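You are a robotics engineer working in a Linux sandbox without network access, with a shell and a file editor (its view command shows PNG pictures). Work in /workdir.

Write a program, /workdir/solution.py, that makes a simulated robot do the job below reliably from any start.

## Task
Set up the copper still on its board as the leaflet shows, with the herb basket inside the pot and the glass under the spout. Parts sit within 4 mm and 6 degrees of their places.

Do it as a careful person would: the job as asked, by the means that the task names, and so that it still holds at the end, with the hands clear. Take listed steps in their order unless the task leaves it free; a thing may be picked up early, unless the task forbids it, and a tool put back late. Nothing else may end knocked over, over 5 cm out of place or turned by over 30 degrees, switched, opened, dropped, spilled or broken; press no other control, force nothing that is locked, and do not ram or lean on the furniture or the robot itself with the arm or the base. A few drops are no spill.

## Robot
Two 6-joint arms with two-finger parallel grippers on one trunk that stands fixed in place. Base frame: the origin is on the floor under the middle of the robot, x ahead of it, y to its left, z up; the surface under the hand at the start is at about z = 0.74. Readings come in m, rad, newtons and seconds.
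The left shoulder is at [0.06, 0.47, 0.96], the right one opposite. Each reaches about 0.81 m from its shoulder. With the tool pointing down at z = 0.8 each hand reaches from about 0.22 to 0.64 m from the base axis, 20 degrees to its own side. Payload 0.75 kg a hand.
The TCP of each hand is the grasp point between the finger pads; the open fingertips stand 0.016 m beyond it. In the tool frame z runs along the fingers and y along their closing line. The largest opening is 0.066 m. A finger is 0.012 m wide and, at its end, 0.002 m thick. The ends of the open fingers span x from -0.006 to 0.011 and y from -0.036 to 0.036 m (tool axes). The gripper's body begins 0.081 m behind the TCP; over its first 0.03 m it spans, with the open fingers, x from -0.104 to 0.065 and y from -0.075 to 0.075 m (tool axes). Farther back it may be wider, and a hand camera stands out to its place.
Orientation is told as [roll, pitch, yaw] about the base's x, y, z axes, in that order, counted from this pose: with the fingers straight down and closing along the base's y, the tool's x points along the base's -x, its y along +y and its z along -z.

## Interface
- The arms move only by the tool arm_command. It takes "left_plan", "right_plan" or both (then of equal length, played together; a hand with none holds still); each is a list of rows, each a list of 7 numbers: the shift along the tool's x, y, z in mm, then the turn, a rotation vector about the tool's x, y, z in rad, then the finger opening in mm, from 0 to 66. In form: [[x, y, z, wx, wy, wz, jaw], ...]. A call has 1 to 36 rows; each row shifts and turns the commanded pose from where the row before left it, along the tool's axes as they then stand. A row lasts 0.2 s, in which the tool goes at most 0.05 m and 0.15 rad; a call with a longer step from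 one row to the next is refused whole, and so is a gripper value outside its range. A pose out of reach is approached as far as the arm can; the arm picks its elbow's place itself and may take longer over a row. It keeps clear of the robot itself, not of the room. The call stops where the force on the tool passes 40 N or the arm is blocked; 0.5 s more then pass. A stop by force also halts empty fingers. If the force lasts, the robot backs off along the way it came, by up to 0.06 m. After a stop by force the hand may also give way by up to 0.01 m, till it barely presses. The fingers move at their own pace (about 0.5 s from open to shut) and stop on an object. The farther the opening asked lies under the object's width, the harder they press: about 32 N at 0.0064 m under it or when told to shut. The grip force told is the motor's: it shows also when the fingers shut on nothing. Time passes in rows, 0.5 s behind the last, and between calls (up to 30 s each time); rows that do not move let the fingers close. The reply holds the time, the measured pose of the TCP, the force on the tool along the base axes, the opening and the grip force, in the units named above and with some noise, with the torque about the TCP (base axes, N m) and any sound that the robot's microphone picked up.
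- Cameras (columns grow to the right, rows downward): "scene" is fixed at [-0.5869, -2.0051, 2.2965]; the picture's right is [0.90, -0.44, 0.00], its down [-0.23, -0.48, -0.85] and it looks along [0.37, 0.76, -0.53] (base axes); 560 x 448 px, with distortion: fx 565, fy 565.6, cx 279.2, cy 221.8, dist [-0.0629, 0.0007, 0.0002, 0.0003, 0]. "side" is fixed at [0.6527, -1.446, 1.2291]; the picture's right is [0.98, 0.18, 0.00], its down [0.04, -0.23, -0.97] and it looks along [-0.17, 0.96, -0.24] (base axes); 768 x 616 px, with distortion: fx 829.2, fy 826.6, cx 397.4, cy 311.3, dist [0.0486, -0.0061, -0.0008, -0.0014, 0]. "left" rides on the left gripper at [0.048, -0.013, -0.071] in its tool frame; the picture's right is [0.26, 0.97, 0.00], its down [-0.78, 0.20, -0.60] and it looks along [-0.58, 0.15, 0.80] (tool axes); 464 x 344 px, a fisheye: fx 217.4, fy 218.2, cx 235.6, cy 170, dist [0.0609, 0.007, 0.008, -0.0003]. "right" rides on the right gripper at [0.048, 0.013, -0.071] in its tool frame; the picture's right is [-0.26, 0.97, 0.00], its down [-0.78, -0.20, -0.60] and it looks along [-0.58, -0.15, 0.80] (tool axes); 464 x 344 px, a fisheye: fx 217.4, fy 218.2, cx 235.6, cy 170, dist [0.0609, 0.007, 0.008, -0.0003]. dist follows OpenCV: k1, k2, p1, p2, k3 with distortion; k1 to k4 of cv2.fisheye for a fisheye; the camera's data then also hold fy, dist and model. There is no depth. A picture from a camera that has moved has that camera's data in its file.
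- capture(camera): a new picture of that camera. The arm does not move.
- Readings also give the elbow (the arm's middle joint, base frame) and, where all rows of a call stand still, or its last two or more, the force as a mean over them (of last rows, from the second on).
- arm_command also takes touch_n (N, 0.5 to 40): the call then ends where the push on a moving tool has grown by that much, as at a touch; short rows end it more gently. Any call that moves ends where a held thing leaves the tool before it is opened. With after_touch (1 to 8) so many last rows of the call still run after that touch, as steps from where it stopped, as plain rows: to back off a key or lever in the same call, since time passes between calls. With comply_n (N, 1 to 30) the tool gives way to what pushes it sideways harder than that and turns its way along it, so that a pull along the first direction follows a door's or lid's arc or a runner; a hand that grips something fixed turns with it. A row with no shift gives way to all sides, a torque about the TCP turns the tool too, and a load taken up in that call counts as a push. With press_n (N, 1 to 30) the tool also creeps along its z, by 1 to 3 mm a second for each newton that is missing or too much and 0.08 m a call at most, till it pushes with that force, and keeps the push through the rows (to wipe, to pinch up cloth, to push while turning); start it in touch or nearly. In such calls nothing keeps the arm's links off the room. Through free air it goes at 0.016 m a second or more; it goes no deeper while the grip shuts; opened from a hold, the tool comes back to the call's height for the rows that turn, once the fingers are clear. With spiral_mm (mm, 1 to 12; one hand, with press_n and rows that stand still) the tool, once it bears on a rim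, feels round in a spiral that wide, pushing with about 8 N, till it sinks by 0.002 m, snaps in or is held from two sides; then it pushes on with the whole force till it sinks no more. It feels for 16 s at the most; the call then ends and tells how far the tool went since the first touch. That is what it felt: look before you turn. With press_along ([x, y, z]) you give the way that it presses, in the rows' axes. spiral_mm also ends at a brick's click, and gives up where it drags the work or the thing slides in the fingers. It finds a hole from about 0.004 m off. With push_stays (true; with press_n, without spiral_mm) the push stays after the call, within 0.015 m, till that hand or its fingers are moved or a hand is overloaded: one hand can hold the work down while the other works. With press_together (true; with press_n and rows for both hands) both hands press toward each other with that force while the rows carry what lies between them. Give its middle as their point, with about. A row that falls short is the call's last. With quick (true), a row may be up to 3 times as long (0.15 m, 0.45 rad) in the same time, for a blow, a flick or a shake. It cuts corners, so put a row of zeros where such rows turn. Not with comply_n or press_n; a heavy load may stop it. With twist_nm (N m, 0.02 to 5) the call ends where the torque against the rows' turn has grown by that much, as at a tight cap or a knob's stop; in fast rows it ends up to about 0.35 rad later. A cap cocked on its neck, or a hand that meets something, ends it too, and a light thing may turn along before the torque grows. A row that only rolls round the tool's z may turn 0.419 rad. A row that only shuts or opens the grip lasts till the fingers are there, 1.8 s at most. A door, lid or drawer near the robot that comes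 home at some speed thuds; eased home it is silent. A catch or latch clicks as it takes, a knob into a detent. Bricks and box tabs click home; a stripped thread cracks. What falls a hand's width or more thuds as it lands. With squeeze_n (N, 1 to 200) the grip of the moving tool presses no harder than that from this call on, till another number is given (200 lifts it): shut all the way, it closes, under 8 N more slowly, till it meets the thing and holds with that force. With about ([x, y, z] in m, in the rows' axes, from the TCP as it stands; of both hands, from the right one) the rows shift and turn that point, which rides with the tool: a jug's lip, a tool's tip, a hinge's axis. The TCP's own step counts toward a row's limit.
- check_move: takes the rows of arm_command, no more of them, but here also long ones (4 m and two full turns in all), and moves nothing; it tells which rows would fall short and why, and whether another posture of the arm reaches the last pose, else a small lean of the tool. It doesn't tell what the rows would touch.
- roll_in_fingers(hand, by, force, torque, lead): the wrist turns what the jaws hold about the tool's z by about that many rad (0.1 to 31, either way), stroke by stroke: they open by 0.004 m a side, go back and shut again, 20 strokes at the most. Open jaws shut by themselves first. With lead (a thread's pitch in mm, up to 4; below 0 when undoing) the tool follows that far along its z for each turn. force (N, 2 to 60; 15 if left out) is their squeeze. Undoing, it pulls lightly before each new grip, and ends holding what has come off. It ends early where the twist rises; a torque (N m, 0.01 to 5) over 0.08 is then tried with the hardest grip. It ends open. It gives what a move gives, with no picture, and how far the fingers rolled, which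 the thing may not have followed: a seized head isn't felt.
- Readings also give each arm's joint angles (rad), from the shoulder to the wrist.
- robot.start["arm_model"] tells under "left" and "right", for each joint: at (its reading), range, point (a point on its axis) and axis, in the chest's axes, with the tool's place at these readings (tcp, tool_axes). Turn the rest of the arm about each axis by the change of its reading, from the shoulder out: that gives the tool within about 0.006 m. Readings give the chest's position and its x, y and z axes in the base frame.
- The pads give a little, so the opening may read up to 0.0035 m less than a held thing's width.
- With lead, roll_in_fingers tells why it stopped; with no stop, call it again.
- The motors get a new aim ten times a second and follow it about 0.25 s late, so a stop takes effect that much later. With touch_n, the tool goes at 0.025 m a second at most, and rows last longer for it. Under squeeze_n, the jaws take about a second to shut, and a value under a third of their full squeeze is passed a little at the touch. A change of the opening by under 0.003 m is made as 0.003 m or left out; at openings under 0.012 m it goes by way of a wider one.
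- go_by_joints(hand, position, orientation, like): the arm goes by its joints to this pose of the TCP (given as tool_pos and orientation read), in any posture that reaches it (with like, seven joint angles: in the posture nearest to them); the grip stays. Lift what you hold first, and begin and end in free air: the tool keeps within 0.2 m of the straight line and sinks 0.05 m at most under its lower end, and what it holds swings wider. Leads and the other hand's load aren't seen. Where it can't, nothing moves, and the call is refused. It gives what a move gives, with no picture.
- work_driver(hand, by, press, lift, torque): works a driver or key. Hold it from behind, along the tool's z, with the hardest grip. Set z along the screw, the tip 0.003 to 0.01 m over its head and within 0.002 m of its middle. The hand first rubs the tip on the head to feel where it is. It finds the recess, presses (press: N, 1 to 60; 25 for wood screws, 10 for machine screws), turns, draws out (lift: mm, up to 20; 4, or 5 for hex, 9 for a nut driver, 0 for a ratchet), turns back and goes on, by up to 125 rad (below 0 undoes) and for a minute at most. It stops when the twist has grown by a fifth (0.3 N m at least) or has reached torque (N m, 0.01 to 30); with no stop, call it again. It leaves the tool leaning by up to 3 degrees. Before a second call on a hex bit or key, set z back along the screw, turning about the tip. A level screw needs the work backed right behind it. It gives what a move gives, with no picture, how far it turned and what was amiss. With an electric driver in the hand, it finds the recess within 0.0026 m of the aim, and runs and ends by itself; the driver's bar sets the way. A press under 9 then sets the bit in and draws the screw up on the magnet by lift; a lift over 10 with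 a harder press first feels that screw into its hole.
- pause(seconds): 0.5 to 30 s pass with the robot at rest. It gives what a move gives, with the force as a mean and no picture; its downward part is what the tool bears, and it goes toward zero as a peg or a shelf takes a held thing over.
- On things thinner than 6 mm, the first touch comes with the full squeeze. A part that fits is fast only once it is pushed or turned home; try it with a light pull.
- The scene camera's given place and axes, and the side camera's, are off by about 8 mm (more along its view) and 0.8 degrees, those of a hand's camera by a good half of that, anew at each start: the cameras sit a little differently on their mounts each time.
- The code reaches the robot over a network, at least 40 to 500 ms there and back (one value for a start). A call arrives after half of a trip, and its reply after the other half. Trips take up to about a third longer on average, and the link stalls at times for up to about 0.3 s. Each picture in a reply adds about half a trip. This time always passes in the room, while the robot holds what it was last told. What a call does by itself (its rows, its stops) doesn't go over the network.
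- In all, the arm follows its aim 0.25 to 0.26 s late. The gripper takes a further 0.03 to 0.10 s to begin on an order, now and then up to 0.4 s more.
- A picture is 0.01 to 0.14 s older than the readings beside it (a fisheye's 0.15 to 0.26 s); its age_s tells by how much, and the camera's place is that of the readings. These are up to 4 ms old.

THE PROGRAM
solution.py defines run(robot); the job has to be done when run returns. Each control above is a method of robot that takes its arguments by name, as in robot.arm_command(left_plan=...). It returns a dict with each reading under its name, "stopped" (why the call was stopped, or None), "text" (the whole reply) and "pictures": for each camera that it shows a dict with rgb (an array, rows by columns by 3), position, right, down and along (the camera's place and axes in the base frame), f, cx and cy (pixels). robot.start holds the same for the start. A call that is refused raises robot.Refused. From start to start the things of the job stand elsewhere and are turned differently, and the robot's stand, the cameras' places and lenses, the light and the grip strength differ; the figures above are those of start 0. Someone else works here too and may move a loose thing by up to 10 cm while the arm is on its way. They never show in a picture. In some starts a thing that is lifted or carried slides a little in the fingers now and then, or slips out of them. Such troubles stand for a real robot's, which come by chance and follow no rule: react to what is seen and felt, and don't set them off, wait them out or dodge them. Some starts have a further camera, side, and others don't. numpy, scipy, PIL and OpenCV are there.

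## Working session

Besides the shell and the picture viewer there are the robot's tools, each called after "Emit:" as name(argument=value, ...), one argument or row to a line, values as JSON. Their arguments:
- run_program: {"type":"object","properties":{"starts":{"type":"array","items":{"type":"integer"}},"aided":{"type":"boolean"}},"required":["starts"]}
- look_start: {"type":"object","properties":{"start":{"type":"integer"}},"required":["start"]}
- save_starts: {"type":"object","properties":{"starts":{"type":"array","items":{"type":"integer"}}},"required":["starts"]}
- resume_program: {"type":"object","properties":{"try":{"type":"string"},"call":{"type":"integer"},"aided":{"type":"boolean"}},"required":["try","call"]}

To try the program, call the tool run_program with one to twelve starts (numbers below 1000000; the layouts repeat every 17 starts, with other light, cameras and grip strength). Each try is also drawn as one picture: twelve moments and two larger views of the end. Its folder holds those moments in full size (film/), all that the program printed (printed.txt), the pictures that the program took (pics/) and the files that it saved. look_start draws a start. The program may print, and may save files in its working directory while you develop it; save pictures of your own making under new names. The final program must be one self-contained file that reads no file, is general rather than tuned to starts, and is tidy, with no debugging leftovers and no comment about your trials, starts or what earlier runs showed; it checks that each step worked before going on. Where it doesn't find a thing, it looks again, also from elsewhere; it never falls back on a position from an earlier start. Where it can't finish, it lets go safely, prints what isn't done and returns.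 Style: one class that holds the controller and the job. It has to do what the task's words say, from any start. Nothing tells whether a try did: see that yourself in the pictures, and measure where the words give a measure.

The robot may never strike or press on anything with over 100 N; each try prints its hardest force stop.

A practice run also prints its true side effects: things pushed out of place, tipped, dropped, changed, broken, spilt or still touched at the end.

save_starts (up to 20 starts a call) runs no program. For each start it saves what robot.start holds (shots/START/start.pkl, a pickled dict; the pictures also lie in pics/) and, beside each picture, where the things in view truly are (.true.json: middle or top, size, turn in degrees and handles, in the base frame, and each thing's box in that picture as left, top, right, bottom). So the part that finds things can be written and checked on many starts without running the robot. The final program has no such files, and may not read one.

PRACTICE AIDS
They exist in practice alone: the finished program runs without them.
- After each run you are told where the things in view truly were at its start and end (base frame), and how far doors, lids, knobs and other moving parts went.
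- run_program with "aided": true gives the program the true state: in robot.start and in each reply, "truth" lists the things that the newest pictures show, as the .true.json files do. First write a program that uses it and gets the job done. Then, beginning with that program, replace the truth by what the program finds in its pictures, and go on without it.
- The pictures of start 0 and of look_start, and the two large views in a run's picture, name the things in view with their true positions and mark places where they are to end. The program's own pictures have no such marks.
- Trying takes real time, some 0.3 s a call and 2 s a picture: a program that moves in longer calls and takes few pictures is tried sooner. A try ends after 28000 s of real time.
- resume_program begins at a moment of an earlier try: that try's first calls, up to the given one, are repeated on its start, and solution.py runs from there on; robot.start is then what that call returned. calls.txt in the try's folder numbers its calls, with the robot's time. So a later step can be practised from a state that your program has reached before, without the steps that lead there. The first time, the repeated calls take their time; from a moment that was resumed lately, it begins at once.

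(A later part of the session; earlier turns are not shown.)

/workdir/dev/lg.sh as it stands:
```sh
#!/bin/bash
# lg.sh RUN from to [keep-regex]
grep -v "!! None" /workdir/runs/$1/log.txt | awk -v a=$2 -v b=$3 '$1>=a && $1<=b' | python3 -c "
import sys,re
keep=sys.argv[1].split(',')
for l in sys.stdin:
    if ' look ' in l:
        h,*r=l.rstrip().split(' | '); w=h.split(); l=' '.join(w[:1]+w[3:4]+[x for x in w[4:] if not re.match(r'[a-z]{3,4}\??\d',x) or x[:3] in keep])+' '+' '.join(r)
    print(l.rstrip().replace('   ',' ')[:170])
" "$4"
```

```bash
cd /workdir; dev/lg.sh 016_start27 300 398 gla,boa | cut -c1-140 | head -70;  dev/lg.sh 016_start27 446 462 pip | cut -c1-240; grep -E "^45[0-6] .*!!" runs/016_start27/log.txt | cut -c1-400
```

```text
300 r seat (-0.8 -0.2 0.0) lean 0.2 true z908 tilt 0 d(1.8 2.6 0.7)
300 t566 ===== glass wall 706
300 t566 PICK left glass tilt 30 at (0.0 0.0 51.0) from (30.3 -5.9 74.0) q (1.0 0.8 1.4 0.5 0.6 -0.9)
303 l boar89 glas91 lean 0.0 true z740 tilt 0 d(1.9 3.4 0.5)
306 l boar88 glas84 lean 0.0 true z740 tilt 0 d(1.9 3.3 0.5)
308 l boar89 glas86 lean 0.0 true z740 tilt 0 d(2.0 3.2 0.5)
310 l boar90 glas85 lean 0.0 true z740 tilt 0 d(2.0 3.1 0.5)
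311 t627 jaw l 0 -> 41.4 F 30.9
313 l boar89 glas86 grip (-0.2 0.2 51.0) w41.4 lean 0.5 true z762 tilt 1 d(2.3 1.8 -0.0)
313 t628 INSERT left glass
316 l boar84 glas87 grip (-0.2 -0.2 50.9) w41.4 seat (-0.6 -2.0 27.7) lean 13.7 true z786 tilt 13 d(-1.8 -1.2 0.1)
318 r boar67 grip (-0.2 -0.2 50.9) w41.4 seat (-0.0 -2.6 29.3) lean 13.7 true z786 tilt 13 d(-1.3 -1.7 0.6)
318 t669 watch az 3 dip 28 d 0.26
321 l boar84 glas91 grip (-0.2 -0.3 50.8) w41.4 seat (0.3 0.2 18.9) lean 13.1 true z777 tilt 13 d(-0.9 -0.9 0.3)
324 r boar75 glas78 grip (-0.2 -0.6 50.6) w41.4 seat (-0.1 -0.8 20.5) lean 13.0 true z779 tilt 12 d(-1.3 -0.9 -0.2)
324 t684 watch az 97 dip 18 d 0.26
329 l boar88 glas92 grip (-0.2 -0.7 50.5) w41.4 seat (0.6 -0.2 14.6) lean 13.2 true z772 tilt 13 d(-1.6 -1.3 0.9)
330 r boar76 glas75 grip (-0.2 -0.7 50.5) w41.4 seat (0.8 -0.1 14.6) lean 13.0 true z773 tilt 13 d(-1.4 -1.3 -0.0)
330 t690 LOWER left glass
331 t693  drive l 1 err (1.5 -1.3 5.1) 0.5deg F(-0.5 1.5 -0.2)
332 l boar89 glas90 grip (-0.2 -0.6 50.6) w41.4 seat (1.8 -1.3 8.0) lean 13.5 true z766 tilt 13 d(-1.4 -1.4 0.4)
333 r boar77 glas77 grip (-0.2 -0.9 50.5) w41.4 seat (1.4 -1.3 8.3) lean 13.5 true z766 tilt 13 d(-1.7 -1.4 0.6)
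335 l boar84 glas94 grip (-0.2 -0.8 50.5) w41.4 seat (1.2 -2.3 17.2) lean 13.7 true z775 tilt 13 d(-2.0 -1.4 0.6)
338 r boar63 grip (-0.2 -0.8 50.5) w41.4 seat (1.3 -2.4 17.5) lean 13.7 true z775 tilt 13 d(-1.9 -1.5 0.8)
338 t707 watch az 3 dip 28 d 0.26
340 l boar88 glas92 grip (-0.2 -0.8 50.5) w41.4 seat (0.6 0.3 13.7) lean 13.0 true z772 tilt 12 d(-1.6 -1.8 0.1)
341 r boar69 grip (-0.2 -0.8 50.5) w41.4 seat (0.6 0.3 13.7) lean 13.0 true z772 tilt 12 d(-1.6 -1.8 0.1)
341 t709 LOWER left glass
343 l boar86 glas88 grip (-0.2 -0.9 50.5) w41.4 seat (1.5 -1.3 8.1) lean 13.3 true z766 tilt 12 d(-1.7 -1.3 0.5)
344 r boar66 grip (-0.2 -0.9 50.5) w41.4 seat (1.5 -1.2 8.1) lean 13.3 true z766 tilt 12 d(-1.7 -1.3 0.5)
346 l boar87 glas95 grip (-0.2 -0.7 50.5) w41.4 seat (2.8 -3.1 17.1) lean 13.2 true z775 tilt 13 d(-1.3 -1.2 0.5)
349 r boar73 glas77 grip (-0.2 -1.1 50.3) w41.4 seat (2.1 -2.8 17.5) lean 13.2 true z775 tilt 13 d(-1.1 -1.9 0.9)
349 t726 watch az 97 dip 18 d 0.26
354 l boar88 glas92 grip (-0.2 -1.0 50.4) w41.4 seat (1.1 0.4 15.2) lean 13.1 true z773 tilt 12 d(-2.0 -1.7 0.6)
355 r boar74 glas76 grip (-0.2 -1.0 50.4) w41.4 seat (1.2 0.5 15.2) lean 13.0 true z773 tilt 12 d(-2.0 -0.6 0.5)
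360 l boar88 glas90 grip (-0.2 -1.0 50.4) w41.4 seat (-0.3 -0.7 13.7) lean 13.2 true z772 tilt 12 d(-1.5 -1.7 0.1)
361 r boar73 glas79 grip (-0.2 -1.0 50.4) w41.4 seat (-0.3 -0.6 13.8) lean 13.1 true z772 tilt 12 d(-1.4 -1.6 0.1)
364 l boar87 glas92 grip (-0.2 -1.0 50.4) w41.4 seat (0.1 -0.3 13.2) lean 13.2 true z771 tilt 12 d(-2.0 -1.4 0.5)
365 r boar77 glas84 grip (-0.2 -1.0 50.4) w41.4 seat (0.3 -0.2 13.1) lean 13.0 true z771 tilt 12 d(-1.9 -1.3 0.5)
365 t743 LOWER left glass
367 l boar90 grip (-0.2 -1.0 50.4) w41.4 seat (0.2 0.1 3.9) lean 13.0 true z762 tilt 13 d(-0.9 -1.0 0.2)
368 r boar74 glas75 grip (-0.2 -1.2 50.2) w41.4 seat (-0.5 0.3 4.2) lean 13.4 true z762 tilt 13 d(-1.6 -0.8 0.6)
368 t745 LET_GO left glass
369 t747 jaw l 55 -> 55.2 F 0.1
370 l boar83 seat (-0.5 0.3 4.2) lean 0.0 true z758 tilt 0 d(3.4 3.2 4.6)
371 t750 INSPECT glass
372 l boar79 glas61 seat (-2.0 0.7 3.2) lean 6.2 true z758 tilt 0 d(2.1 3.5 3.6)
373 r boar73 glas?30 seat (-2.0 0.7 3.2) lean 6.2 true z758 tilt 0 d(2.1 3.5 3.6)
373 t750 PICK left glass tilt 14 at (0.0 0.0 51.0) from (51.8 7.4 76.1) q (0.8 0.9 0.9 -0.2 1.1 0.7)
376 l boar74 glas62 seat (-2.3 0.5 1.3) lean 3.5 true z758 tilt 0 d(1.8 3.4 1.7)
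378 l boar72 glas55 seat (-2.1 0.3 0.8) lean 3.2 true z758 tilt 0 d(1.9 3.2 1.2)
380 l boar81 glas62 seat (-2.3 0.5 0.7) lean 2.9 true z758 tilt 0 d(1.8 3.3 1.1)
385 l boar90 seat (-2.3 0.5 0.8) lean 2.9 true z758 tilt 0 d(1.8 3.3 1.1)
386 l boar89 seat (-2.3 0.5 0.8) lean 2.9 true z758 tilt 0 d(1.8 3.3 1.1)
387 t795 FAIL in pick Lost('the glass is not where it was')
387 t795 FAIL in advance Lost('the glass is not where it was')
387 t795 RECOVER
388 t796 jaw l 66 -> 66.0 F 0.0
391 t806 jaw r 66 -> 66.0 F 0.1
391 t806 LOSE glass
391 t806 FIND_AGAIN glass
392 t811  drive l 1 err (4.6 -2.2 1.9) 0.4deg F(11.5 -7.2 -0.8)
393 l boar74
393 t811 watch az -60 dip 46 d 0.25
395 l boar77
395 t817 watch az 15 dip 46 d 0.30
398 l boar83
398 t828 watch az -100 dip 32 d 0.25
398 t828 ===== cooler wall 1031
398 t828 PICK right cooler tilt 38 at (0.0 0.0 90.0) from (35.3 -38.0 74.0) q (-0.1 0.1 2.6 1.3 0.6 -2.2)
447 r pipe84 lean 0.3 true z752 tilt 0 d(1.7 0.5 0.1)
448 t925 jaw r 0 -> 13.2 F 31.1
450 r pipe80 grip (52.4 -0.3 116.2) w13.2 lean 0.6 true z790 tilt 1 d(2.4 0.1 -1.1)
450 t927 INSERT right pipe
452 t937 FAIL in drive Failure('the right arm was stopped: out of reach')
452 t937 FAIL in drive Failure('the right arm was stopped: out of reach')
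452 t937 FAIL in insert Failure('the right arm was stopped: out of reach')
452 t937 FAIL in advance Failure('the right arm was stopped: out of reach')
452 t937 RECOVER
453 t938 jaw r 0 -> 13.2 F 31.0
454 t939 jaw l 66 -> 66.0 F 0.0
454 t939 INSERT right pipe
456 t942 FAIL in drive Failure('the right arm was stopped: out of reach')
456 t942 FAIL in drive Failure('the right arm was stopped: out of reach')
456 t942 FAIL in insert Failure('the right arm was stopped: out of reach')
456 t942 FAIL in advance Failure('the right arm was stopped: out of reach')
456 t942 RECOVER
457 t943 jaw r 0 -> 13.2 F 30.8
458 t944 jaw l 66 -> 66.0 F 0.0
461 r pipe75 grip (51.9 0.8 115.2) w13.2 lean 0.7 true z961 tilt 1 d(2.6 3.4 1.6)
461 t964 PICK left pipe tilt 46 at (85.0 0.0 107.1) from (26.8 7.1 96.3) q (0.7 -0.0 1.7 0.7 1.0 -2.1)
451 t936    !! None ['right hand out of reach, approached as far as the arm can: row 33 (row 33: joint 5 at its end (1 is at the shoulder); short by 0.012 m and 0.07 rad)']
455 t941    !! None ['right hand out of reach, approached as far as the arm can: row 3 (row 3: joint 5 at its end (1 is at the shoulder); short by 0.005 m and 0.017 rad)']
```

```bash
cd /workdir; dev/lg.sh 016_start17 474 622 pip,hea,coo | cut -c1-150 | grep -v "^[0-9]* r " | head -70
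```

```text
476 t957 jaw r 0 -> 13.7 F 32.9
478 t960 INSERT right pipe
483 l pipe90 head81 grip (53.3 -0.5 120.5) w13.3 seat (4.6 3.7 33.6) yaw 0.1 lean 2.3 true z952 tilt 3 d(-3.6 6.6 2.0)
483 t977 watch az -65 dip 15 d 0.21
490 l pipe?47 head75 grip (53.4 -0.5 120.6) w13.3 seat (-0.4 0.4 26.4) yaw -0.2 lean 0.2 true z946 tilt 1 d(-4.7 3.4 0.8)
490 t997 watch az 9 dip 2 d 0.21
496 l pipe?50 head74 grip (53.5 -0.6 120.6) w13.3 seat (-0.1 1.2 21.1) yaw -0.0 lean 0.1 true z941 tilt 1 d(-4.3 3.2 0.5)
502 l pipe?40 head79 grip (53.6 -0.6 120.6) w13.3 seat (-0.1 0.5 18.7) yaw -0.1 lean 0.3 true z938 tilt 1 d(-4.3 3.6 1.1)
504 l pipe84 head88 grip (54.5 1.1 120.8) w13.3 seat (0.0 0.6 18.0) yaw -2.2 lean 0.5 true z938 tilt 1 d(-4.3 3.6 0.4)
510 l pipe86 head84 grip (54.6 1.2 120.7) w13.3 seat (-2.3 -1.1 20.2) yaw 0.2 lean 1.0 true z941 tilt 1 d(-5.9 3.5 -0.4)
516 l pipe86 head83 grip (54.7 1.3 120.6) w13.3 seat (-1.4 0.5 17.6) yaw 0.5 lean 1.3 true z939 tilt 1 d(-5.6 2.8 -1.1)
522 l pipe83 head80 grip (54.7 1.3 120.6) w13.3 seat (-0.1 -0.3 19.3) yaw -0.2 lean 1.2 true z940 tilt 1 d(-5.7 3.3 -0.3)
527 t1047 LOWER right pipe
530 l pipe85 head82 grip (54.8 1.3 120.6) w13.3 seat (0.3 1.8 13.7) yaw 0.1 lean 1.1 true z934 tilt 1 d(-5.3 4.3 0.1)
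535 l pipe90 head77 cool66 grip (54.4 1.4 121.0) w13.3 seat (0.5 2.9 23.8) yaw -0.1 lean 0.7 true z944 tilt 1 d(-4.1 4.4 0.2)
535 t1065 watch az -85 dip 16 d 0.21
541 l pipe89 head82 cool74 grip (54.2 1.4 121.0) w13.3 seat (-0.2 -1.6 17.0) yaw -0.4 lean 0.4 true z937 tilt 0 d(-3.8 3.0 0.3)
543 t1078  drive r 1 err (-0.5 0.5 5.3) 0.4deg F(11.3 12.2 8.2)
547 l pipe92 head80 cool73 grip (54.2 1.4 121.1) w13.3 seat (-0.8 -0.1 15.6) yaw -0.2 lean 0.6 true z937 tilt 0 d(-4.4 3.5 -1.0)
553 l pipe90 head82 cool71 grip (54.2 1.4 121.1) w13.3 seat (-0.7 0.8 17.5) yaw -0.1 lean 0.7 true z938 tilt 1 d(-4.3 3.4 -0.1)
559 l pipe89 head81 cool72 grip (54.2 1.4 121.1) w13.3 seat (-0.8 -1.4 17.3) yaw -0.4 lean 0.7 true z938 tilt 1 d(-4.4 2.3 -0.3)
565 l pipe89 head77 cool76 grip (54.2 1.4 121.1) w13.3 seat (-0.9 -0.8 20.5) yaw -0.2 lean 0.9 true z942 tilt 1 d(-4.5 2.9 -1.1)
570 l pipe90 head80 cool77 grip (54.2 1.4 121.1) w13.3 seat (-0.5 -0.7 18.9) yaw -0.4 lean 0.8 true z940 tilt 1 d(-5.0 3.0 -0.8)
575 t1122 LOWER right pipe
578 l pipe89 head81 cool76 grip (54.0 1.5 121.3) w13.3 seat (-1.5 -2.1 12.4) yaw 0.1 lean 1.3 true z935 tilt 2 d(-6.1 3.6 -2.3)
582 l pipe91 head82 grip (54.3 1.4 120.9) w13.3 seat (-2.0 -1.7 21.9) yaw 0.1 lean 1.6 true z944 tilt 1 d(-6.6 3.9 -1.7)
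582 t1137 watch az -10 dip 16 d 0.21
588 l pipe90 head79 grip (54.3 1.4 120.8) w13.3 seat (1.8 0.5 22.9) yaw 0.0 lean 0.4 true z942 tilt 1 d(-3.8 4.1 1.3)
593 l pipe91 head76 grip (54.4 1.5 120.8) w13.3 seat (-0.7 0.4 20.6) yaw -0.2 lean 0.4 true z940 tilt 1 d(-4.2 4.0 1.0)
599 l pipe92 head76 grip (54.3 1.5 120.8) w13.3 seat (1.5 1.5 23.0) yaw -0.1 lean 0.8 true z942 tilt 1 d(-4.1 5.1 1.3)
605 l pipe91 head76 grip (54.4 1.4 120.9) w13.3 seat (0.7 2.9 21.2) yaw 0.5 lean 1.1 true z940 tilt 2 d(-3.5 4.2 1.6)
606 t1171  drive r 1 err (1.4 0.3 -4.8) 0.2deg F(2.1 -0.1 -4.9)
611 l pipe92 head77 grip (54.3 1.4 120.9) w13.3 seat (0.4 0.7 21.4) yaw 0.2 lean 1.1 true z940 tilt 2 d(-3.7 4.1 1.7)
611 t1176 LOWER right pipe
614 l pipe91 head83 grip (54.6 1.5 121.0) w13.3 seat (-0.9 -0.1 8.6) yaw 0.1 lean 0.9 true z928 tilt 1 d(-4.5 5.5 1.0)
617 l pipe89 head80 grip (54.8 1.4 120.8) w13.3 seat (-1.2 0.2 0.1) yaw 0.2 lean 1.2 true z920 tilt 2 d(-4.4 4.6 0.5)
617 t1183 LET_GO right pipe
618 t1186 jaw r 27 -> 26.9 F 0.0
620 t1190 INSPECT pipe
622 l pipe88 head81 seat (-0.8 -0.8 -0.6) yaw -0.3 lean 0.5 true z920 tilt 0 d(-4.4 3.9 -0.2)
622 t1190 ===== thermometer wall 1378
622 t1190 PICK right thermometer tilt 52 at (0.0 0.0 36.5) from (63.0 -29.9 74.0) q (0.1 0.8 1.6 1.5 0.6 -2.1)
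```

```bash
cd /workdir/dev; export OMP_NUM_THREADS=1 OPENBLAS_NUM_THREADS=1; cat r2.py; python r2.py 016_start17 535 612 | cut -c1-200
```

```text
from lib import *
np.set_printoptions(precision=0,suppress=True,linewidth=190)
run=sys.argv[1]; a,b=int(sys.argv[2]),int(sys.argv[3])
for d in pickle.load(open(f'/workdir/runs/{run}/st/drives.pkl','rb')):
    if a<=d['n']<=b and 'q1' in d:
        h=d['hand']; e=(linkage(h,d['q1']).tool-linkage(h,d['want']).tool)[:3,3]
        print(d['n'],h[0],'move',(d['want']-d['q0'])*1e3,'miss',(d['want']-d['q1'])*1e3,'mm',e*1e3,'lag',d['lag'][0]*1e3,d['lag'][1]*1e3)
535 r move [  3.  -8.  24. -15. -12.   4.] miss [-1. -5. 16.  3. -6. -3.] mm [1. 1. 3.] lag [ 3.  4. -1. -7.  0.  5.] [ 4. -1.  9. -4. -1.  7.]
536 r move [-1. -5. 17.  3. -6. -3.] miss [-1. -5. 12. -6. -3.  3.] mm [0. 2. 1.] lag [ 3.  4. 11. -7.  0.  3.] [ 4. -4.  9. -2. -5.  7.]
537 r move [-1. -5. 12. -6. -4.  3.] miss [-1.  2. -8. -1.  5.  3.] mm [-1.  0. -2.] lag [  3.   4.  19. -11.   0.   3.] [ 4. -8.  9. -2. -7.  9.]
538 r move [-1.  2. -8. -1.  5.  3.] miss [-1. -4. -4.  3. -2. -4.] mm [-0. -0. -4.] lag [  3.   4.  14. -11.   0.   5.] [ 4. -7.  9. -3. -4.  9.]
541 r move [ -0.   4. -15.   5.  10.  -8.] miss [-0. -3. -3.  5.  4. -5.] mm [ 1. -0. -2.] lag [  3.   1.  14. -11.  -1.   2.] [ 3. -7.  7. -0. -4.  9.]
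542 r move [-0. -3. -3.  5.  4. -5.] miss [-1.  3. 10. -3. -6. -0.] mm [-1.  0.  5.] lag [ 3. -1. 14. -8.  2.  2.] [ 3. -7.  5. -0. -4.  6.]
543 r move [-1.  3. 10. -3. -6. -0.] miss [ -1.   4. -13.   0.   8.  -2.] mm [-1. -0. -2.] lag [  3.  -1.  14. -10.  -2.   2.] [ 3. -4. 12. -0. -4.  5.]
544 r move [ -1.   4. -13.   0.   7.  -2.] miss [-0. -3. -6. -2.  4.  1.] mm [-0.  1. -4.] lag [  3.   2.   4. -10.  -2.   2.] [ 2. -4. 12.  0.  2.  5.]
547 r move [ -1.   1. -15.   3.  13.  -5.] miss [-1. -2. -2.  3. -1. -4.] mm [-0. -0. -2.] lag [  3.   0.   4. -10.   1.   2.] [ 2. -4.  8.  0.  2.  6.]
548 r move [-1. -2. -2.  2. -2. -4.] miss [ 2.  2. -0.  3.  0.  0.] mm [ 1. -1.  1.] lag [ 3. -1.  4. -8. -0.  2.] [ 1. -4.  6.  0.  2.  4.]
549 r move [ 2.  2. -0.  3. -0.  0.] miss [ 1.  2.  6. -6. -7.  6.] mm [-0. -0.  3.] lag [ 3. -1.  4. -6. -0.  2.] [ 3. -3.  6.  0.  2.  4.]
550 r move [ 1.  2.  6. -6. -7.  6.] miss [-2. -6.  6. -1. -5.  2.] mm [-0.  1. -2.] lag [  4.   1.   4. -10.  -0.   2.] [ 3. -3.  6.  0.  2.  4.]
553 r move [-2. -2. -3. -0.  5. -0.] miss [-1. -2.  3.  1.  5.  1.] mm [1. 1. 1.] lag [  2.  -4.   9. -10.  -0.   3.] [ 3. -3.  6. -1. -1.  4.]
554 r move [-1. -2.  3.  1.  5.  1.] miss [-1.  3. -3.  3. -2. -2.] mm [-1. -1.  1.] lag [  2.  -4.   9. -10.   3.   3.] [ 2. -4.  8. -1. -1.  4.]
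555 r move [-1.  3. -3.  3. -2. -2.] miss [-1.  4.  2.  2. -2.  1.] mm [-0. -0.  3.] lag [ 2. -4.  7. -7.  1.  2.] [ 1. -2.  8. -1. -1.  4.]
556 r move [-1.  4.  2.  2. -2.  1.] miss [  0.   3. -12.   1.   9.  -2.] mm [-0. -0. -2.] lag [ 2. -1.  7. -6.  1.  2.] [ 1. -2. 10. -1. -2.  4.]
559 r move [ -1.   4. -12.   4.   7.  -7.] miss [-0.  2. -0. -0. -5. -1.] mm [-1. -1.  0.] lag [ 2.  2. -2. -5.  1.  0.] [ 1. -2. 10. -1.  4.  4.]
560 r move [-0.  2.  0. -0. -5. -0.] miss [-1. -7.  7. -3. -6.  3.] mm [ 0.  1. -2.] lag [ 2.  3. -2. -6. -2.  0.] [ 1. -2. 10. -1.  4.  4.]
561 r move [-1. -7.  7. -3. -6.  4.] miss [ 1.  3.  4. -5.  2.  4.] mm [0. 0. 3.] lag [ 2. -2. -2. -6. -2.  0.] [ 1. -2. 10. -1. -0.  4.]
562 r move [ 2.  3.  4. -5.  2.  5.] miss [-1. -0.  6. -2. -8.  3.] mm [-1.  0.  1.] lag [ 2. -2.  1. -6. -2.  3.] [ 2.  0. 10. -4.  1.  4.]
565 r move [-1.  1.  2.  0. -4.  0.] miss [-0.  1.  3.  0.  0.  1.] mm [0. 0. 2.] lag [ 2. -2.  5. -6. -8.  5.] [ 2.  0. 10. -5.  1.  4.]
566 r move [-0.  1.  3.  0. -0.  1.] miss [-1. -2.  6.  2. -0. -3.] mm [1. 1. 1.] lag [ 2. -1.  7. -6. -8.  5.] [ 2.  0. 10. -5.  1.  4.]
567 r move [-1. -2.  6.  2. -0. -3.] miss [ 0. -2.  4. -2. -3. -1.] mm [ 0.  0. -0.] lag [ 2. -3. 11. -6. -8.  3.] [ 2.  0. 10. -5.  1.  4.]
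570 r move [-2. -1.  1.  4. -1. -7.] miss [ 1. -1. -2. -2.  2.  4.] mm [ 0. -0. -1.] lag [ 2. -3. 14. -7. -8.  3.] [ 2. -1. 10. -5.  1.  3.]
571 r move [ 1. -1. -2. -2.  2.  4.] miss [ 1. -1.  2.  4. -2. -1.] mm [ 1. -1.  0.] lag [ 2. -3. 12. -8. -8.  3.] [ 3. -2. 10. -5.  3.  6.]
572 r move [ 1. -1.  2.  4. -2. -1.] miss [ 0.  0. -7.  1.  7. -3.] mm [ 0.  0. -2.] lag [ 2. -3. 12. -8. -9.  2.] [ 3. -2. 11. -2.  3.  6.]
573 r move [ 0.  0. -7.  1.  7. -3.] miss [ 0.  0. -6. -1.  5. -4.] mm [-0.  0. -2.] lag [ 2. -3.  7. -7. -9.  2.] [ 3. -2. 11. -2.  8.  4.]
575 r move [ -2.  -1.  26.  -1. -25.   2.] miss [ 1.  6. -0.  2. -1.  3.] mm [ 0. -1.  3.] lag [ 2. -3.  7. -8. -5.  2.] [ 3. -2.  6. -2.  8.  1.]
578 r move [  0.   2. -29.   4.  27.  -7.] miss [-1. -1.  7.  5. -4. -2.] mm [1. 0. 2.] lag [ 2. -3.  7. -8. -5.  2.] [ 3. -2.  6. -2.  8.  1.]
580 l move [  779.   -37.    71. -2169.   -71.  3020.] miss [ -0.  -9.   8.  -1. -10.   4.] mm [ 1. -0. -2.] lag [-3.  8.  3.  8.  2. -1.] [ 1.  9.  3. -9.  5.  3.]
582 r move [  9. -18.  50. -32. -52.  27.] miss [ 2. -0.  3. -1. -4.  6.] mm [ 1. -1.  1.] lag [ 2. -3.  7. -8. -5.  2.] [ 3. -2.  6. -2.  8.  1.]
583 r move [ 2. -0.  4. -1. -5.  7.] miss [ -3.  -2.   5.  -0. -10.   1.] mm [-1.  1.  0.] lag [ 4. -3. 10. -8. -5.  6.] [ 3. -2.  6. -3.  5.  1.]
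584 r move [ -3.  -2.   5.  -0. -10.   1.] miss [ 0. -0. -3.  2. -2. -2.] mm [-0. -1. -2.] lag [ 2. -3. 13. -8. -5.  7.] [ 3. -2.  6. -3. -2.  1.]
585 r move [ 0. -0. -3.  2. -2. -2.] miss [1. 1. 2. 2. 4. 3.] mm [1. 0. 2.] lag [ 2. -3. 11. -8. -5.  6.] [ 3. -3.  6. -3. -4.  1.]
588 r move [  2.  -6.  17.  -4. -10.   6.] miss [ 0.  0. -4. -4.  2.  4.] mm [-1.  0. -1.] lag [ 2. -3. 11. -7. -5.  6.] [ 3. -3.  8. -3. -1.  3.]
589 r move [ 0.  0. -4. -4.  2.  4.] miss [-0.  1.  4.  5. -2. -7.] mm [ 1. -0.  2.] lag [ 2. -3.  8. -7. -5.  9.] [ 3. -2.  8. -6.  1.  3.]
590 r move [-0.  1.  4.  5. -2. -7.] miss [-1. -0.  1.  2. -2. -6.] mm [-0.  0.  0.] lag [ 2. -3.  8. -7. -6.  4.] [ 3. -2. 11. -2.  1.  3.]
593 r move [ -3.   1.   0.   7.  -3. -10.] miss [-1. -0.  5. -6. -5.  6.] mm [-1.  1.  1.] lag [ 2. -3.  9. -5. -6.  4.] [ 3. -2. 11. -2. -1. -1.]
594 r move [-1. -0.  5. -6. -5.  6.] miss [-1. -0.  6. -4. -5.  4.] mm [-1.  1.  2.] lag [ 2. -3.  9. -9. -6.  4.] [ 2. -2. 11. -2. -4.  3.]
595 r move [-1. -0.  6. -4. -5.  4.] miss [ 2. -1. -2. -8. -1.  8.] mm [-0. -0. -2.] lag [ 2. -3. 13. -9. -6.  7.] [ 1. -2. 11. -5. -8.  3.]
596 r move [ 2. -1. -2. -8. -1.  9.] miss [-2.  1.  2.  7.  4. -9.] mm [0. 1. 3.] lag [ 2. -3. 12. -9. -6. 12.] [  3.  -2.  11. -11.  -8.   3.]
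599 r move [ -2.  -8.  19.   5. -13.  -7.] miss [-0.  0. -6.  2.  2. -1.] mm [-0. -0. -2.] lag [ 1. -3. 12. -9. -6.  6.] [ 3. -2. 12. -6. -5.  3.]
600 r move [-0.  0. -6.  2.  2. -0.] miss [-1.  0. -5.  3. -0. -3.] mm [-0. -1. -2.] lag [ 1. -3.  8. -8. -6.  6.] [ 2. -1. 12. -6. -4.  2.]
601 r move [-1.  0. -5.  3. -0. -3.] miss [-1.  2.  4.  3. -2. -3.] mm [0. 0. 3.] lag [ 1. -3.  8. -6. -6.  6.] [ 2. -1.  9. -6. -4.  2.]
602 r move [-1.  2.  4.  3. -2. -2.] miss [-1. -2.  3. -2.  2.  3.] mm [-0.  1.  0.] lag [ 1. -3.  8. -3. -6.  6.] [ 2. -1. 12. -6. -4.  1.]
605 r move [-1. -6. 10. -1. -3.  2.] miss [ 1. -6. -6.  5.  9. -3.] mm [ 1.  0. -5.] lag [ 1. -4. 10. -5. -6.  6.] [ 2. -1. 12. -6. -3.  3.]
606 r move [ 1. -6. -6.  5.  9. -3.] miss [ 1.  6. -5. -5.  5.  6.] mm [-1. -0.  2.] lag [ 1. -4.  6. -5. -6.  4.] [ 2. -5. 12. -3.  4.  3.]
607 r move [ 1.  6. -5. -5.  5.  6.] miss [-0.  3. -4.  3.  1. -2.] mm [-0. -1. -0.] lag [ 2. -4.  6. -8. -3.  4.] [ 2. -1.  9. -3.  4.  7.]
608 r move [-0.  3. -4.  3.  1. -1.] miss [-0.  0.  0.  4.  0. -3.] mm [ 0. -0.  0.] lag [ 1. -2.  6. -8. -2.  3.] [ 2. -1.  5. -1.  4.  7.]
611 r move [ -0.  -0.  31.  -4. -31.   6.] miss [-1.  0. -7.  5.  1. -8.] mm [-0. -1. -3.] lag [ 1. -2.  6. -6. -2.  3.] [ 2. -1.  6. -1.  4.  5.]
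```

```bash
cd /workdir; python dev/sum.py 016_start19 3 | cut -c1-150; dev/lg.sh 016_start19 225 300 bas,pot | cut -c1-150 | head -64
```

```text
## 016_start19
  46 burn 94s low1 slide0 sup61/82 (-0.5 -0.3 0.2) 46:l30
  80 triv 96s low1 slide0 sup78/80 (-0.2 0.6 -0.6) yaw 0.3 80:l22
  140 pot 134s low1 slide0 sup12/78 (-1.1 -1.2 0.3) 140:l38; 143:MOVED pot (-15.0 -88.0 0.0); 144:pot is not where it was
  206 bask 186s low3 slide3 sup39/71 (1.1 0.3 0.3) 206:l38; 249:MOVED trivet (-3.0 0.0 2.0); 249:MOVED pot (-8.0 1.0 2.0)
  331 head 90s low1 slide0 sup68/80 (0.5 0.3 -0.5) 331:l45
  383 glas 96s low1 slide1 sup66/82 (0.9 0.1 0.2) 383:r52
  429 cool 141s low1 slide1 sup28/73 (-0.5 0.2 0.6) yaw 0.9 436:r75
  503 pipe 184s low1 slide24 sup73/86 (-0.8 0.5 -0.3) yaw 0.0 503:r38; 521:l45
  594 ther 274s low3 slide1 sup46/89 (1.5 -0.5 0.5) 594:l60; 649:l55; 705:l56
  766 revi 46s low0 slide0 sup0/0  
   779 1453 END wall 1696
225 l pot70 bask77 grip (-0.2 0.7 57.6) w12.7 seat (-2.0 0.0 52.8) lean 0.4 true z935 tilt 1 d(0.4 -4.1 0.4)
227 r pot71 bask63 grip (-0.2 0.5 57.4) w12.7 seat (-1.5 0.4 55.5) lean 0.4 true z937 tilt 1 d(0.9 -2.6 1.1)
227 t487 watch az 51 dip 15 d 0.21
229 l pot64 bask77 grip (-0.2 0.5 57.5) w12.7 seat (-1.7 -0.5 47.2) lean 0.4 true z929 tilt 1 d(-0.3 -3.5 0.8)
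230 t497  drive r 1 err (-2.7 0.4 -4.8) 0.8deg F(0.1 -0.2 -2.8)
231 r pot87 bask67 grip (-0.2 0.5 57.5) w12.7 seat (-0.4 -0.4 47.7) lean 0.3 true z930 tilt 1 d(0.9 -3.4 0.3)
231 t497 watch az 7 dip 2 d 0.26
233 l pot66 bask77 grip (-0.2 0.6 57.5) w12.7 seat (-0.3 -1.0 42.1) lean 0.2 true z924 tilt 1 d(1.0 -4.0 0.6)
234 r pot84 bask71 grip (-0.2 0.5 57.5) w12.7 seat (-0.5 -0.9 42.2) lean 0.2 true z924 tilt 1 d(0.8 -3.9 0.8)
237 l pot64 bask76 grip (-0.2 0.6 57.5) w12.7 seat (-0.5 -1.1 41.5) lean 0.4 true z923 tilt 1 d(0.7 -4.1 1.1)
238 r pot84 bask71 grip (-0.2 0.6 57.5) w12.7 seat (-0.6 -1.1 41.6) lean 0.4 true z923 tilt 1 d(0.6 -4.0 1.2)
243 l pot68 bask76 grip (-0.2 0.6 57.6) w12.7 seat (-0.4 -0.0 41.2) lean 0.6 true z923 tilt 1 d(0.8 -4.0 0.8)
244 r pot84 bask75 grip (-0.2 0.6 57.5) w12.7 seat (-0.5 0.0 41.4) lean 0.6 true z923 tilt 1 d(0.7 -4.0 1.0)
244 t511 LOWER left basket
246 l pot68 bask82 grip (-0.2 0.5 57.5) w12.7 seat (-1.4 0.1 34.7) lean 1.4 true z917 tilt 1 d(-1.2 -3.0 0.3)
247 r pot80 bask73 grip (-0.2 0.5 57.4) w12.7 seat (-1.6 -0.0 35.0) lean 1.5 true z917 tilt 1 d(-1.4 -3.0 0.5)
248 t517  drive l 1 err (-1.2 -3.8 10.0) 1.2deg F(6.9 -4.4 2.8)
249 t517  MOVED trivet (-3.0 0.0 2.0) yaw -1.0 tilt 4
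249 t517  MOVED pot (-8.0 1.0 2.0) yaw 0.0 tilt 4
249 l pot?34 bask46 grip (-0.1 0.1 57.1) w12.7 seat (-2.3 -4.6 26.2) lean 1.9 true z909 tilt 16 d(2.9 -6.6 -0.3)
250 r pot?50 bask?42 grip (-0.1 0.1 57.1) w12.7 seat (-2.3 -4.6 26.2) lean 1.9 true z909 tilt 16 d(2.9 -6.6 -0.3)
252 t520  MOVED trivet (4.0 0.0 -2.0) yaw 0.0 tilt 0
252 t520  MOVED pot (8.0 1.0 -2.0) yaw 0.0 tilt 0
252 l pot?45 bask?45 grip (-0.1 0.1 57.1) w12.7 seat (-3.5 -2.9 46.2) lean 1.7 true z929 tilt 15 d(2.8 -6.9 -0.2)
253 l pot?45 bask72 grip (-0.4 1.9 56.7) w12.7 seat (-13.0 4.5 48.0) lean 15.0 true z929 tilt 15 d(-6.8 0.5 1.6)
255 r pot78 bask51 grip (-0.3 1.6 56.7) w12.7 seat (-12.8 4.7 48.4) lean 14.9 true z930 tilt 15 d(-5.6 0.7 0.9)
255 t529 watch az 81 dip 4 d 0.26
260 l pot52 bask70 grip (-0.4 1.8 56.5) w12.7 seat (-1.6 -4.2 43.5) lean 0.5 true z926 tilt 1 d(0.6 -4.2 0.1)
261 r pot79 bask75 grip (-0.4 1.7 56.6) w12.7 seat (-2.2 -4.0 43.5) lean 0.4 true z925 tilt 0 d(-1.0 -6.9 1.0)
265 l pot57 bask70 grip (-0.4 1.9 56.5) w12.7 seat (-0.8 -0.9 41.4) lean 0.3 true z924 tilt 0 d(0.4 -4.8 -0.1)
266 r pot82 bask64 grip (-0.4 1.8 56.5) w12.7 seat (-1.4 -0.7 41.6) lean 0.2 true z924 tilt 0 d(-0.1 -4.6 0.1)
271 l pot55 bask71 grip (-0.4 2.0 56.4) w12.7 seat (-0.2 1.1 39.2) lean 0.2 true z921 tilt 0 d(0.1 -4.7 0.7)
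272 r pot84 bask64 grip (-0.4 1.9 56.5) w12.7 seat (-0.6 1.2 39.2) lean 0.3 true z921 tilt 0 d(-0.3 -4.6 0.7)
275 l pot63 bask72 grip (-0.4 2.0 56.4) w12.7 seat (-0.1 0.0 41.8) lean 0.4 true z924 tilt 0 d(0.2 -4.7 0.3)
276 r pot78 bask72 grip (-0.4 1.9 56.4) w12.7 seat (-0.4 0.2 41.9) lean 0.4 true z924 tilt 0 d(-0.1 -4.6 0.4)
276 t555 LOWER left basket
278 l pot68 bask77 grip (-0.3 1.5 56.7) w12.7 seat (-1.1 1.3 35.0) lean 0.5 true z917 tilt 0 d(-0.8 -4.4 0.5)
279 r pot81 bask81 grip (-0.4 1.3 56.6) w12.7 seat (-1.3 1.4 35.3) lean 0.4 true z918 tilt 0 d(-1.0 -4.3 -0.2)
280 t561  drive l 1 err (-0.0 -3.5 12.8) 1.1deg F(5.6 -4.6 3.0)
281 t561  MOVED trivet (-2.0 0.0 1.0) yaw 0.0 tilt 3
281 t561  MOVED pot (-5.0 0.0 1.0) yaw 0.0 tilt 3
281 l pot?45 bask52 grip (-0.4 1.2 56.4) w12.7 seat (-2.5 -2.0 28.9) lean 2.6 true z912 tilt 11 d(0.8 -4.6 -0.6)
282 r pot?34 bask?44 grip (-0.4 1.2 56.4) w12.7 seat (-2.5 -2.0 28.9) lean 2.6 true z912 tilt 11 d(0.8 -4.6 -0.6)
284 t564  MOVED trivet (2.0 0.0 -1.0) yaw 0.0 tilt 0
284 t564  MOVED pot (6.0 0.0 -1.0) yaw 0.0 tilt 0
284 l pot54 bask46 grip (-0.3 0.7 56.3) w12.7 seat (-4.5 -2.3 44.0) lean 3.0 true z927 tilt 11 d(-0.2 -5.0 -0.6)
286 r pot73 bask?39 grip (-0.3 0.7 56.3) w12.7 seat (-3.0 -2.5 44.4) lean 2.9 true z928 tilt 11 d(1.4 -5.1 -1.1)
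286 t569 watch az 26 dip 16 d 0.26
289 l pot65 bask47 grip (-0.3 0.6 56.5) w12.7 seat (-2.5 -0.8 42.2) lean 0.6 true z925 tilt 8 d(0.9 -6.4 -0.2)
290 r pot74 bask?41 grip (-0.3 0.6 56.5) w12.7 seat (-2.5 -0.8 42.2) lean 0.6 true z925 tilt 8 d(-0.0 -6.4 -0.2)
291 l pot69 bask79 grip (-0.5 3.1 57.9) w12.7 seat (-7.6 3.9 41.3) lean 10.0 true z925 tilt 8 d(-5.2 -1.7 -1.2)
292 r pot75 bask?40 grip (-0.5 3.1 57.9) w12.7 seat (-7.6 3.9 41.3) lean 10.0 true z926 tilt 8 d(-5.2 -1.6 -2.2)
293 l pot70 bask78 grip (-0.4 1.7 56.0) w12.7 seat (-8.6 4.6 43.7) lean 10.2 true z926 tilt 8 d(-6.1 -1.0 0.2)
294 r pot76 bask68 grip (-0.4 1.6 55.9) w12.7 seat (-8.6 4.6 43.8) lean 10.1 true z926 tilt 8 d(-6.1 -0.9 0.4)
299 l pot68 bask70 grip (-0.4 1.9 55.8) w12.7 seat (-3.6 -0.8 39.5) lean 1.0 true z922 tilt 1 d(-1.1 -4.3 0.1)
300 r pot77 bask69 grip (-0.3 1.7 56.0) w12.7 seat (-4.2 -0.4 39.2) lean 1.1 true z921 tilt 1 d(-1.7 -3.8 0.8)
```

```bash
cd /workdir; for r in 016_start19 016_start24 016_start27 016_start21 016_start17; do echo $r; a=$(grep "===== thermometer" runs/$r/log.txt | head -1 | cut -d' ' -f1); dev/lg.sh $r $a 2000 the | grep -E -B1 -A5 "LET_GO|LOWER" | grep -v "^--" | cut -c1-135 | sed 's/grip ([^)]*) w[0-9.]* //' | head -44; done | head -130
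```

```text
016_start19
638 r ther60 seat (-0.2 0.5 24.8) lean 1.1 true z1060 tilt 1 d(-1.0 -3.9 0.7)
638 t1212 LOWER left thermometer
640 l ther96 seat (-0.5 -0.2 13.8) lean 1.3 true z1049 tilt 1 d(-0.4 -3.5 0.7)
641 r ther61 seat (-0.1 -0.5 13.9) lean 1.6 true z1049 tilt 1 d(0.0 -3.8 0.8)
643 l ther94 seat (0.4 -0.1 1.3) lean 2.7 true z1036 tilt 1 d(0.3 -5.4 1.3)
644 r ther57 seat (0.1 0.1 1.3) lean 2.6 true z1036 tilt 1 d(-0.1 -5.1 1.3)
644 t1218 LET_GO left thermometer
645 t1221 jaw l 46 -> 46.2 F 0.1
646 l ther90 seat (1.0 -0.4 0.9) lean 4.2 true z1036 tilt 6 d(-2.2 -3.6 0.9)
647 t1224 INSPECT thermometer
648 l ther90 seat (1.1 -0.8 0.6) lean 5.0 true z1036 tilt 6 d(-2.1 -3.9 0.6)
649 r ther66 seat (0.5 -0.3 0.7) lean 5.0 true z1036 tilt 6 d(-2.6 -3.5 0.6)
694 r ther62 seat (-0.0 -0.1 23.1) lean 0.5 true z1058 tilt 2 d(-1.2 -4.2 1.1)
694 t1301 LOWER left thermometer
696 l ther95 seat (0.0 0.5 14.8) lean 0.3 true z1050 tilt 2 d(-1.1 -3.6 0.8)
697 r ther51 seat (0.5 0.4 14.8) lean 0.5 true z1050 tilt 2 d(-0.7 -3.7 0.8)
699 l ther91 seat (0.2 -0.1 1.8) lean 0.7 true z1037 tilt 2 d(0.0 -4.2 0.8)
700 r ther61 seat (-0.2 -0.1 1.8) lean 0.7 true z1036 tilt 2 d(-0.4 -4.1 1.8)
700 t1308 LET_GO left thermometer
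701 t1310 jaw l 46 -> 46.3 F 0.0
702 l ther75 seat (1.8 0.0 1.9) lean 0.4 true z1036 tilt 6 d(-1.6 -3.0 1.9)
703 t1313 INSPECT thermometer
704 l ther92 seat (1.4 -0.1 0.6) lean 4.8 true z1036 tilt 6 d(-2.0 -3.1 0.6)
705 r ther60 seat (0.2 0.1 0.7) lean 4.9 true z1036 tilt 6 d(-3.1 -2.9 0.7)
755 r ther88 seat (-0.6 -0.3 22.4) lean 0.6 true z1058 tilt 1 d(-1.9 -3.3 0.4)
755 t1396 LOWER left thermometer
757 l ther98 seat (0.4 -1.0 14.8) lean 0.4 true z1050 tilt 1 d(-0.9 -3.0 0.8)
758 r ther94 seat (0.5 -0.9 14.8) lean 0.3 true z1050 tilt 1 d(-0.8 -3.0 0.8)
760 l ther99 seat (1.4 -0.5 0.7) lean 0.1 true z1036 tilt 0 d(-0.9 -2.6 0.7)
761 r seat (1.4 -0.5 0.7) lean 0.1 true z1036 tilt 1 d(-0.9 -2.6 0.6)
761 t1402 LET_GO left thermometer
762 t1404 jaw l 46 -> 46.2 F 0.0
763 l ther94 seat (1.3 -0.6 0.5) lean 0.1 true z1036 tilt 0 d(-1.0 -2.6 0.5)
764 t1407 INSPECT thermometer
765 l ther81 seat (1.4 -0.4 0.5) lean 0.2 true z1036 tilt 0 d(-0.9 -2.5 0.5)
766 r ther96 seat (1.5 -0.5 0.5) lean 0.2 true z1036 tilt 0 d(-0.8 -2.5 0.5)
016_start24
519 l ther82 seat (-0.0 -0.1 23.3) lean 1.2 true z1059 tilt 1 d(7.7 -3.8 0.3)
519 t961 LOWER right thermometer
521 r ther86 seat (0.7 0.2 13.5) lean 1.8 true z1049 tilt 1 d(7.4 -4.5 0.5)
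522 l ther76 seat (0.7 0.1 13.6) lean 1.4 true z1049 tilt 1 d(7.4 -4.5 0.6)
524 r ther93 seat (-0.7 1.5 0.4) lean 1.5 true z1036 tilt 1 d(8.0 -4.0 0.4)
525 l ther73 seat (-0.8 1.2 0.3) lean 1.3 true z1036 tilt 1 d(7.9 -4.2 0.4)
525 t966 LET_GO right thermometer
526 t968 jaw r 46 -> 46.5 F 0.0
527 r ther85 seat (-0.6 1.2 0.2) lean 3.7 true z1036 tilt 6 d(8.1 -2.3 0.3)
528 t971 INSPECT thermometer
529 r ther72 seat (-0.6 1.8 0.5) lean 5.1 true z1036 tilt 6 d(8.1 -1.6 0.6)
530 l ther83 seat (-0.6 1.4 0.5) lean 5.2 true z1036 tilt 6 d(8.1 -2.0 0.6)
571 r ther58 seat (0.2 0.7 21.7) lean 1.4 true z1058 tilt 6 d(7.8 -5.6 -0.3)
571 t1037 LOWER left thermometer
573 l ther82 seat (-0.8 0.9 12.3) lean 0.6 true z1049 tilt 6 d(7.7 -4.5 -0.7)
574 r ther?47 seat (-0.8 0.9 12.3) lean 0.6 true z1049 tilt 6 d(7.8 -4.5 -0.7)
576 l ther82 seat (0.2 -0.6 -1.0) lean 1.0 true z1036 tilt 6 d(7.8 -6.0 -1.1)
577 r ther?39 seat (0.2 -0.6 -1.0) lean 1.0 true z1036 tilt 6 d(7.8 -6.0 -1.1)
577 t1042 LET_GO left thermometer
578 t1045 jaw l 46 -> 46.5 F 0.1
579 l ther74 seat (-0.1 0.0 -1.0) lean 0.8 true z1036 tilt 6 d(7.5 -5.4 -1.1)
580 t1048 INSPECT thermometer
581 l ther82 seat (0.7 -1.1 0.3) lean 4.3 true z1036 tilt 6 d(8.3 -6.6 0.2)
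582 r ther82 seat (0.7 -0.5 0.5) lean 4.6 true z1036 tilt 6 d(8.3 -6.0 0.4)
615 r ther86 seat (-0.2 0.5 22.4) lean 0.5 true z1058 tilt 1 d(7.4 -4.0 0.1)
615 t1104 LOWER left thermometer
617 l ther88 seat (0.9 -0.2 14.8) lean 0.8 true z1051 tilt 1 d(7.6 -4.7 -0.4)
618 r ther79 seat (0.6 -0.0 14.9) lean 0.8 true z1051 tilt 1 d(7.3 -4.4 -0.3)
620 l ther89 seat (1.0 -0.6 0.3) lean 0.8 true z1036 tilt 1 d(7.7 -4.1 0.0)
621 r ther78 seat (0.8 -0.5 0.4) lean 0.9 true z1036 tilt 1 d(7.5 -3.9 0.1)
621 t1109 LET_GO left thermometer
622 t1112 jaw l 46 -> 46.5 F 0.0
623 l ther88 seat (0.7 -0.6 0.2) lean 4.4 true z1036 tilt 5 d(9.4 -5.1 -0.0)
624 t1114 INSPECT thermometer
625 l ther84 seat (0.8 -0.4 -0.2) lean 3.6 true z1036 tilt 5 d(9.5 -4.9 -0.5)
626 r ther90 seat (0.6 0.1 0.3) lean 4.1 true z1036 tilt 5 d(9.3 -4.4 -0.0)
653 r ther84 seat (0.8 0.2 24.7) lean 0.5 true z1060 tilt 1 d(7.6 -4.2 0.4)
653 t1163 LOWER left thermometer
655 l ther90 seat (0.9 0.2 13.3) lean 0.8 true z1049 tilt 1 d(7.7 -4.3 -0.1)
656 r ther87 seat (0.8 0.4 13.4) lean 0.9 true z1049 tilt 1 d(7.6 -4.1 0.0)
658 l ther90 seat (1.2 -0.2 0.4) lean 1.1 true z1036 tilt 2 d(8.1 -4.7 0.1)
659 r seat (1.3 -0.2 0.4) lean 1.1 true z1036 tilt 2 d(8.1 -4.7 0.1)
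659 t1169 LET_GO left thermometer
660 t1171 jaw l 46 -> 46.5 F 0.1
016_start27
557 l ther90 seat (-0.6 -0.0 23.3) lean 0.2 true z1059 tilt 2 d(2.1 2.3 0.1)
557 t1124 LOWER right thermometer
559 r ther90 seat (0.5 1.1 13.9) lean 0.5 true z1050 tilt 2 d(2.2 2.5 -0.2)
560 l ther82 seat (0.4 1.0 14.0) lean 0.5 true z1050 tilt 2 d(2.1 2.4 -0.1)
562 r ther95 seat (1.5 0.0 0.4) lean 1.0 true z1036 tilt 2 d(3.2 2.5 0.2)
563 l seat (1.5 0.0 0.4) lean 1.0 true z1036 tilt 1 d(3.2 2.5 0.2)
563 t1130 LET_GO right thermometer
564 t1133 jaw r 46 -> 46.5 F 0.1
565 r ther91 seat (2.2 0.3 0.4) lean 1.6 true z1036 tilt 3 d(3.8 2.8 0.2)
566 t1136 INSPECT thermometer
567 r ther70 seat (1.8 0.1 -0.2) lean 5.1 true z1036 tilt 3 d(3.4 2.6 -0.4)
568 l ther83 seat (0.9 -0.3 -0.0) lean 4.8 true z1036 tilt 3 d(2.6 2.1 -0.2)
598 l ther92 seat (-0.4 -0.6 24.4) lean 0.2 true z1060 tilt 0 d(2.4 2.8 0.4)
598 t1194 LOWER right thermometer
600 r ther85 seat (0.3 -0.1 14.6) lean 0.5 true z1050 tilt 0 d(2.1 2.3 0.6)
601 l ther91 seat (0.3 -0.1 14.7) lean 0.6 true z1050 tilt 0 d(2.1 2.3 0.6)
603 r ther80 seat (0.5 0.5 0.6) lean 0.5 true z1036 tilt 0 d(3.3 3.0 0.5)
604 l ther88 seat (0.0 0.3 0.8) lean 0.4 true z1036 tilt 0 d(2.8 2.8 0.7)
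604 t1200 LET_GO right thermometer
605 t1202 jaw r 46 -> 46.5 F 0.0
606 r ther79 seat (0.2 0.7 0.6) lean 1.1 true z1036 tilt 0 d(3.0 3.1 0.6)
607 t1205 INSPECT thermometer
608 r ther70 seat (0.8 0.9 1.1) lean 1.2 true z1036 tilt 0 d(3.5 3.4 1.0)
609 l ther91 seat (0.8 0.6 1.0) lean 0.9 true z1036 tilt 0 d(3.5 3.0 0.9)
016_start21
779 l ther93 seat (0.3 0.5 25.2) lean 0.2 true z1061 tilt 1 d(-0.9 2.8 0.3)
779 t1712 LOWER right thermometer
780 t1716  drive r 1 err (2.2 -1.4 6.6) 1.0deg F(23.3 14.5 11.2)
781 r ther90 seat (3.7 -0.2 20.6) lean 1.2 true z1056 tilt 2 d(0.4 4.1 0.7)
782 l ther88 seat (3.5 -0.5 20.5) lean 1.3 true z1056 tilt 2 d(0.3 3.8 0.6)
784 r ther89 seat (2.7 -1.1 27.7) lean 0.9 true z1063 tilt 1 d(-0.6 3.1 0.8)
786 l ther83 seat (2.6 -1.2 29.3) lean 1.2 true z1065 tilt 2 d(-0.7 2.9 0.4)
796 l ther78 seat (0.7 -0.1 23.3) lean 0.6 true z1059 tilt 1 d(-0.7 2.9 0.4)
796 t1740 LOWER right thermometer
798 r ther88 seat (1.3 0.6 15.6) lean 0.9 true z1051 tilt 1 d(-0.1 3.6 0.7)
799 l ther80 seat (0.9 -0.1 15.6) lean 0.8 true z1051 tilt 1 d(-0.5 3.0 0.7)
801 r ther92 seat (0.0 0.5 0.6) lean 1.0 true z1036 tilt 1 d(-0.4 3.5 0.7)
802 l ther74 seat (-0.2 0.3 0.6) lean 0.9 true z1036 tilt 1 d(-0.5 3.3 0.6)
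802 t1747 LET_GO right thermometer
803 t1750 jaw r 46 -> 46.2 F 0.1
804 r ther92 seat (0.2 0.5 0.8) lean 1.1 true z1036 tilt 0 d(-0.2 3.5 0.9)
805 t1754 INSPECT thermometer
806 r ther84 seat (-0.0 0.8 0.6) lean 0.5 true z1036 tilt 0 d(-0.4 3.7 0.6)
807 l ther78 seat (0.1 0.7 0.5) lean 0.3 true z1036 tilt 0 d(-0.3 3.6 0.5)
016_start17
656 l ther83 seat (0.8 0.2 20.3) lean 0.3 true z1055 tilt 1 d(-3.3 3.9 1.3)
656 t1264 LOWER right thermometer
```

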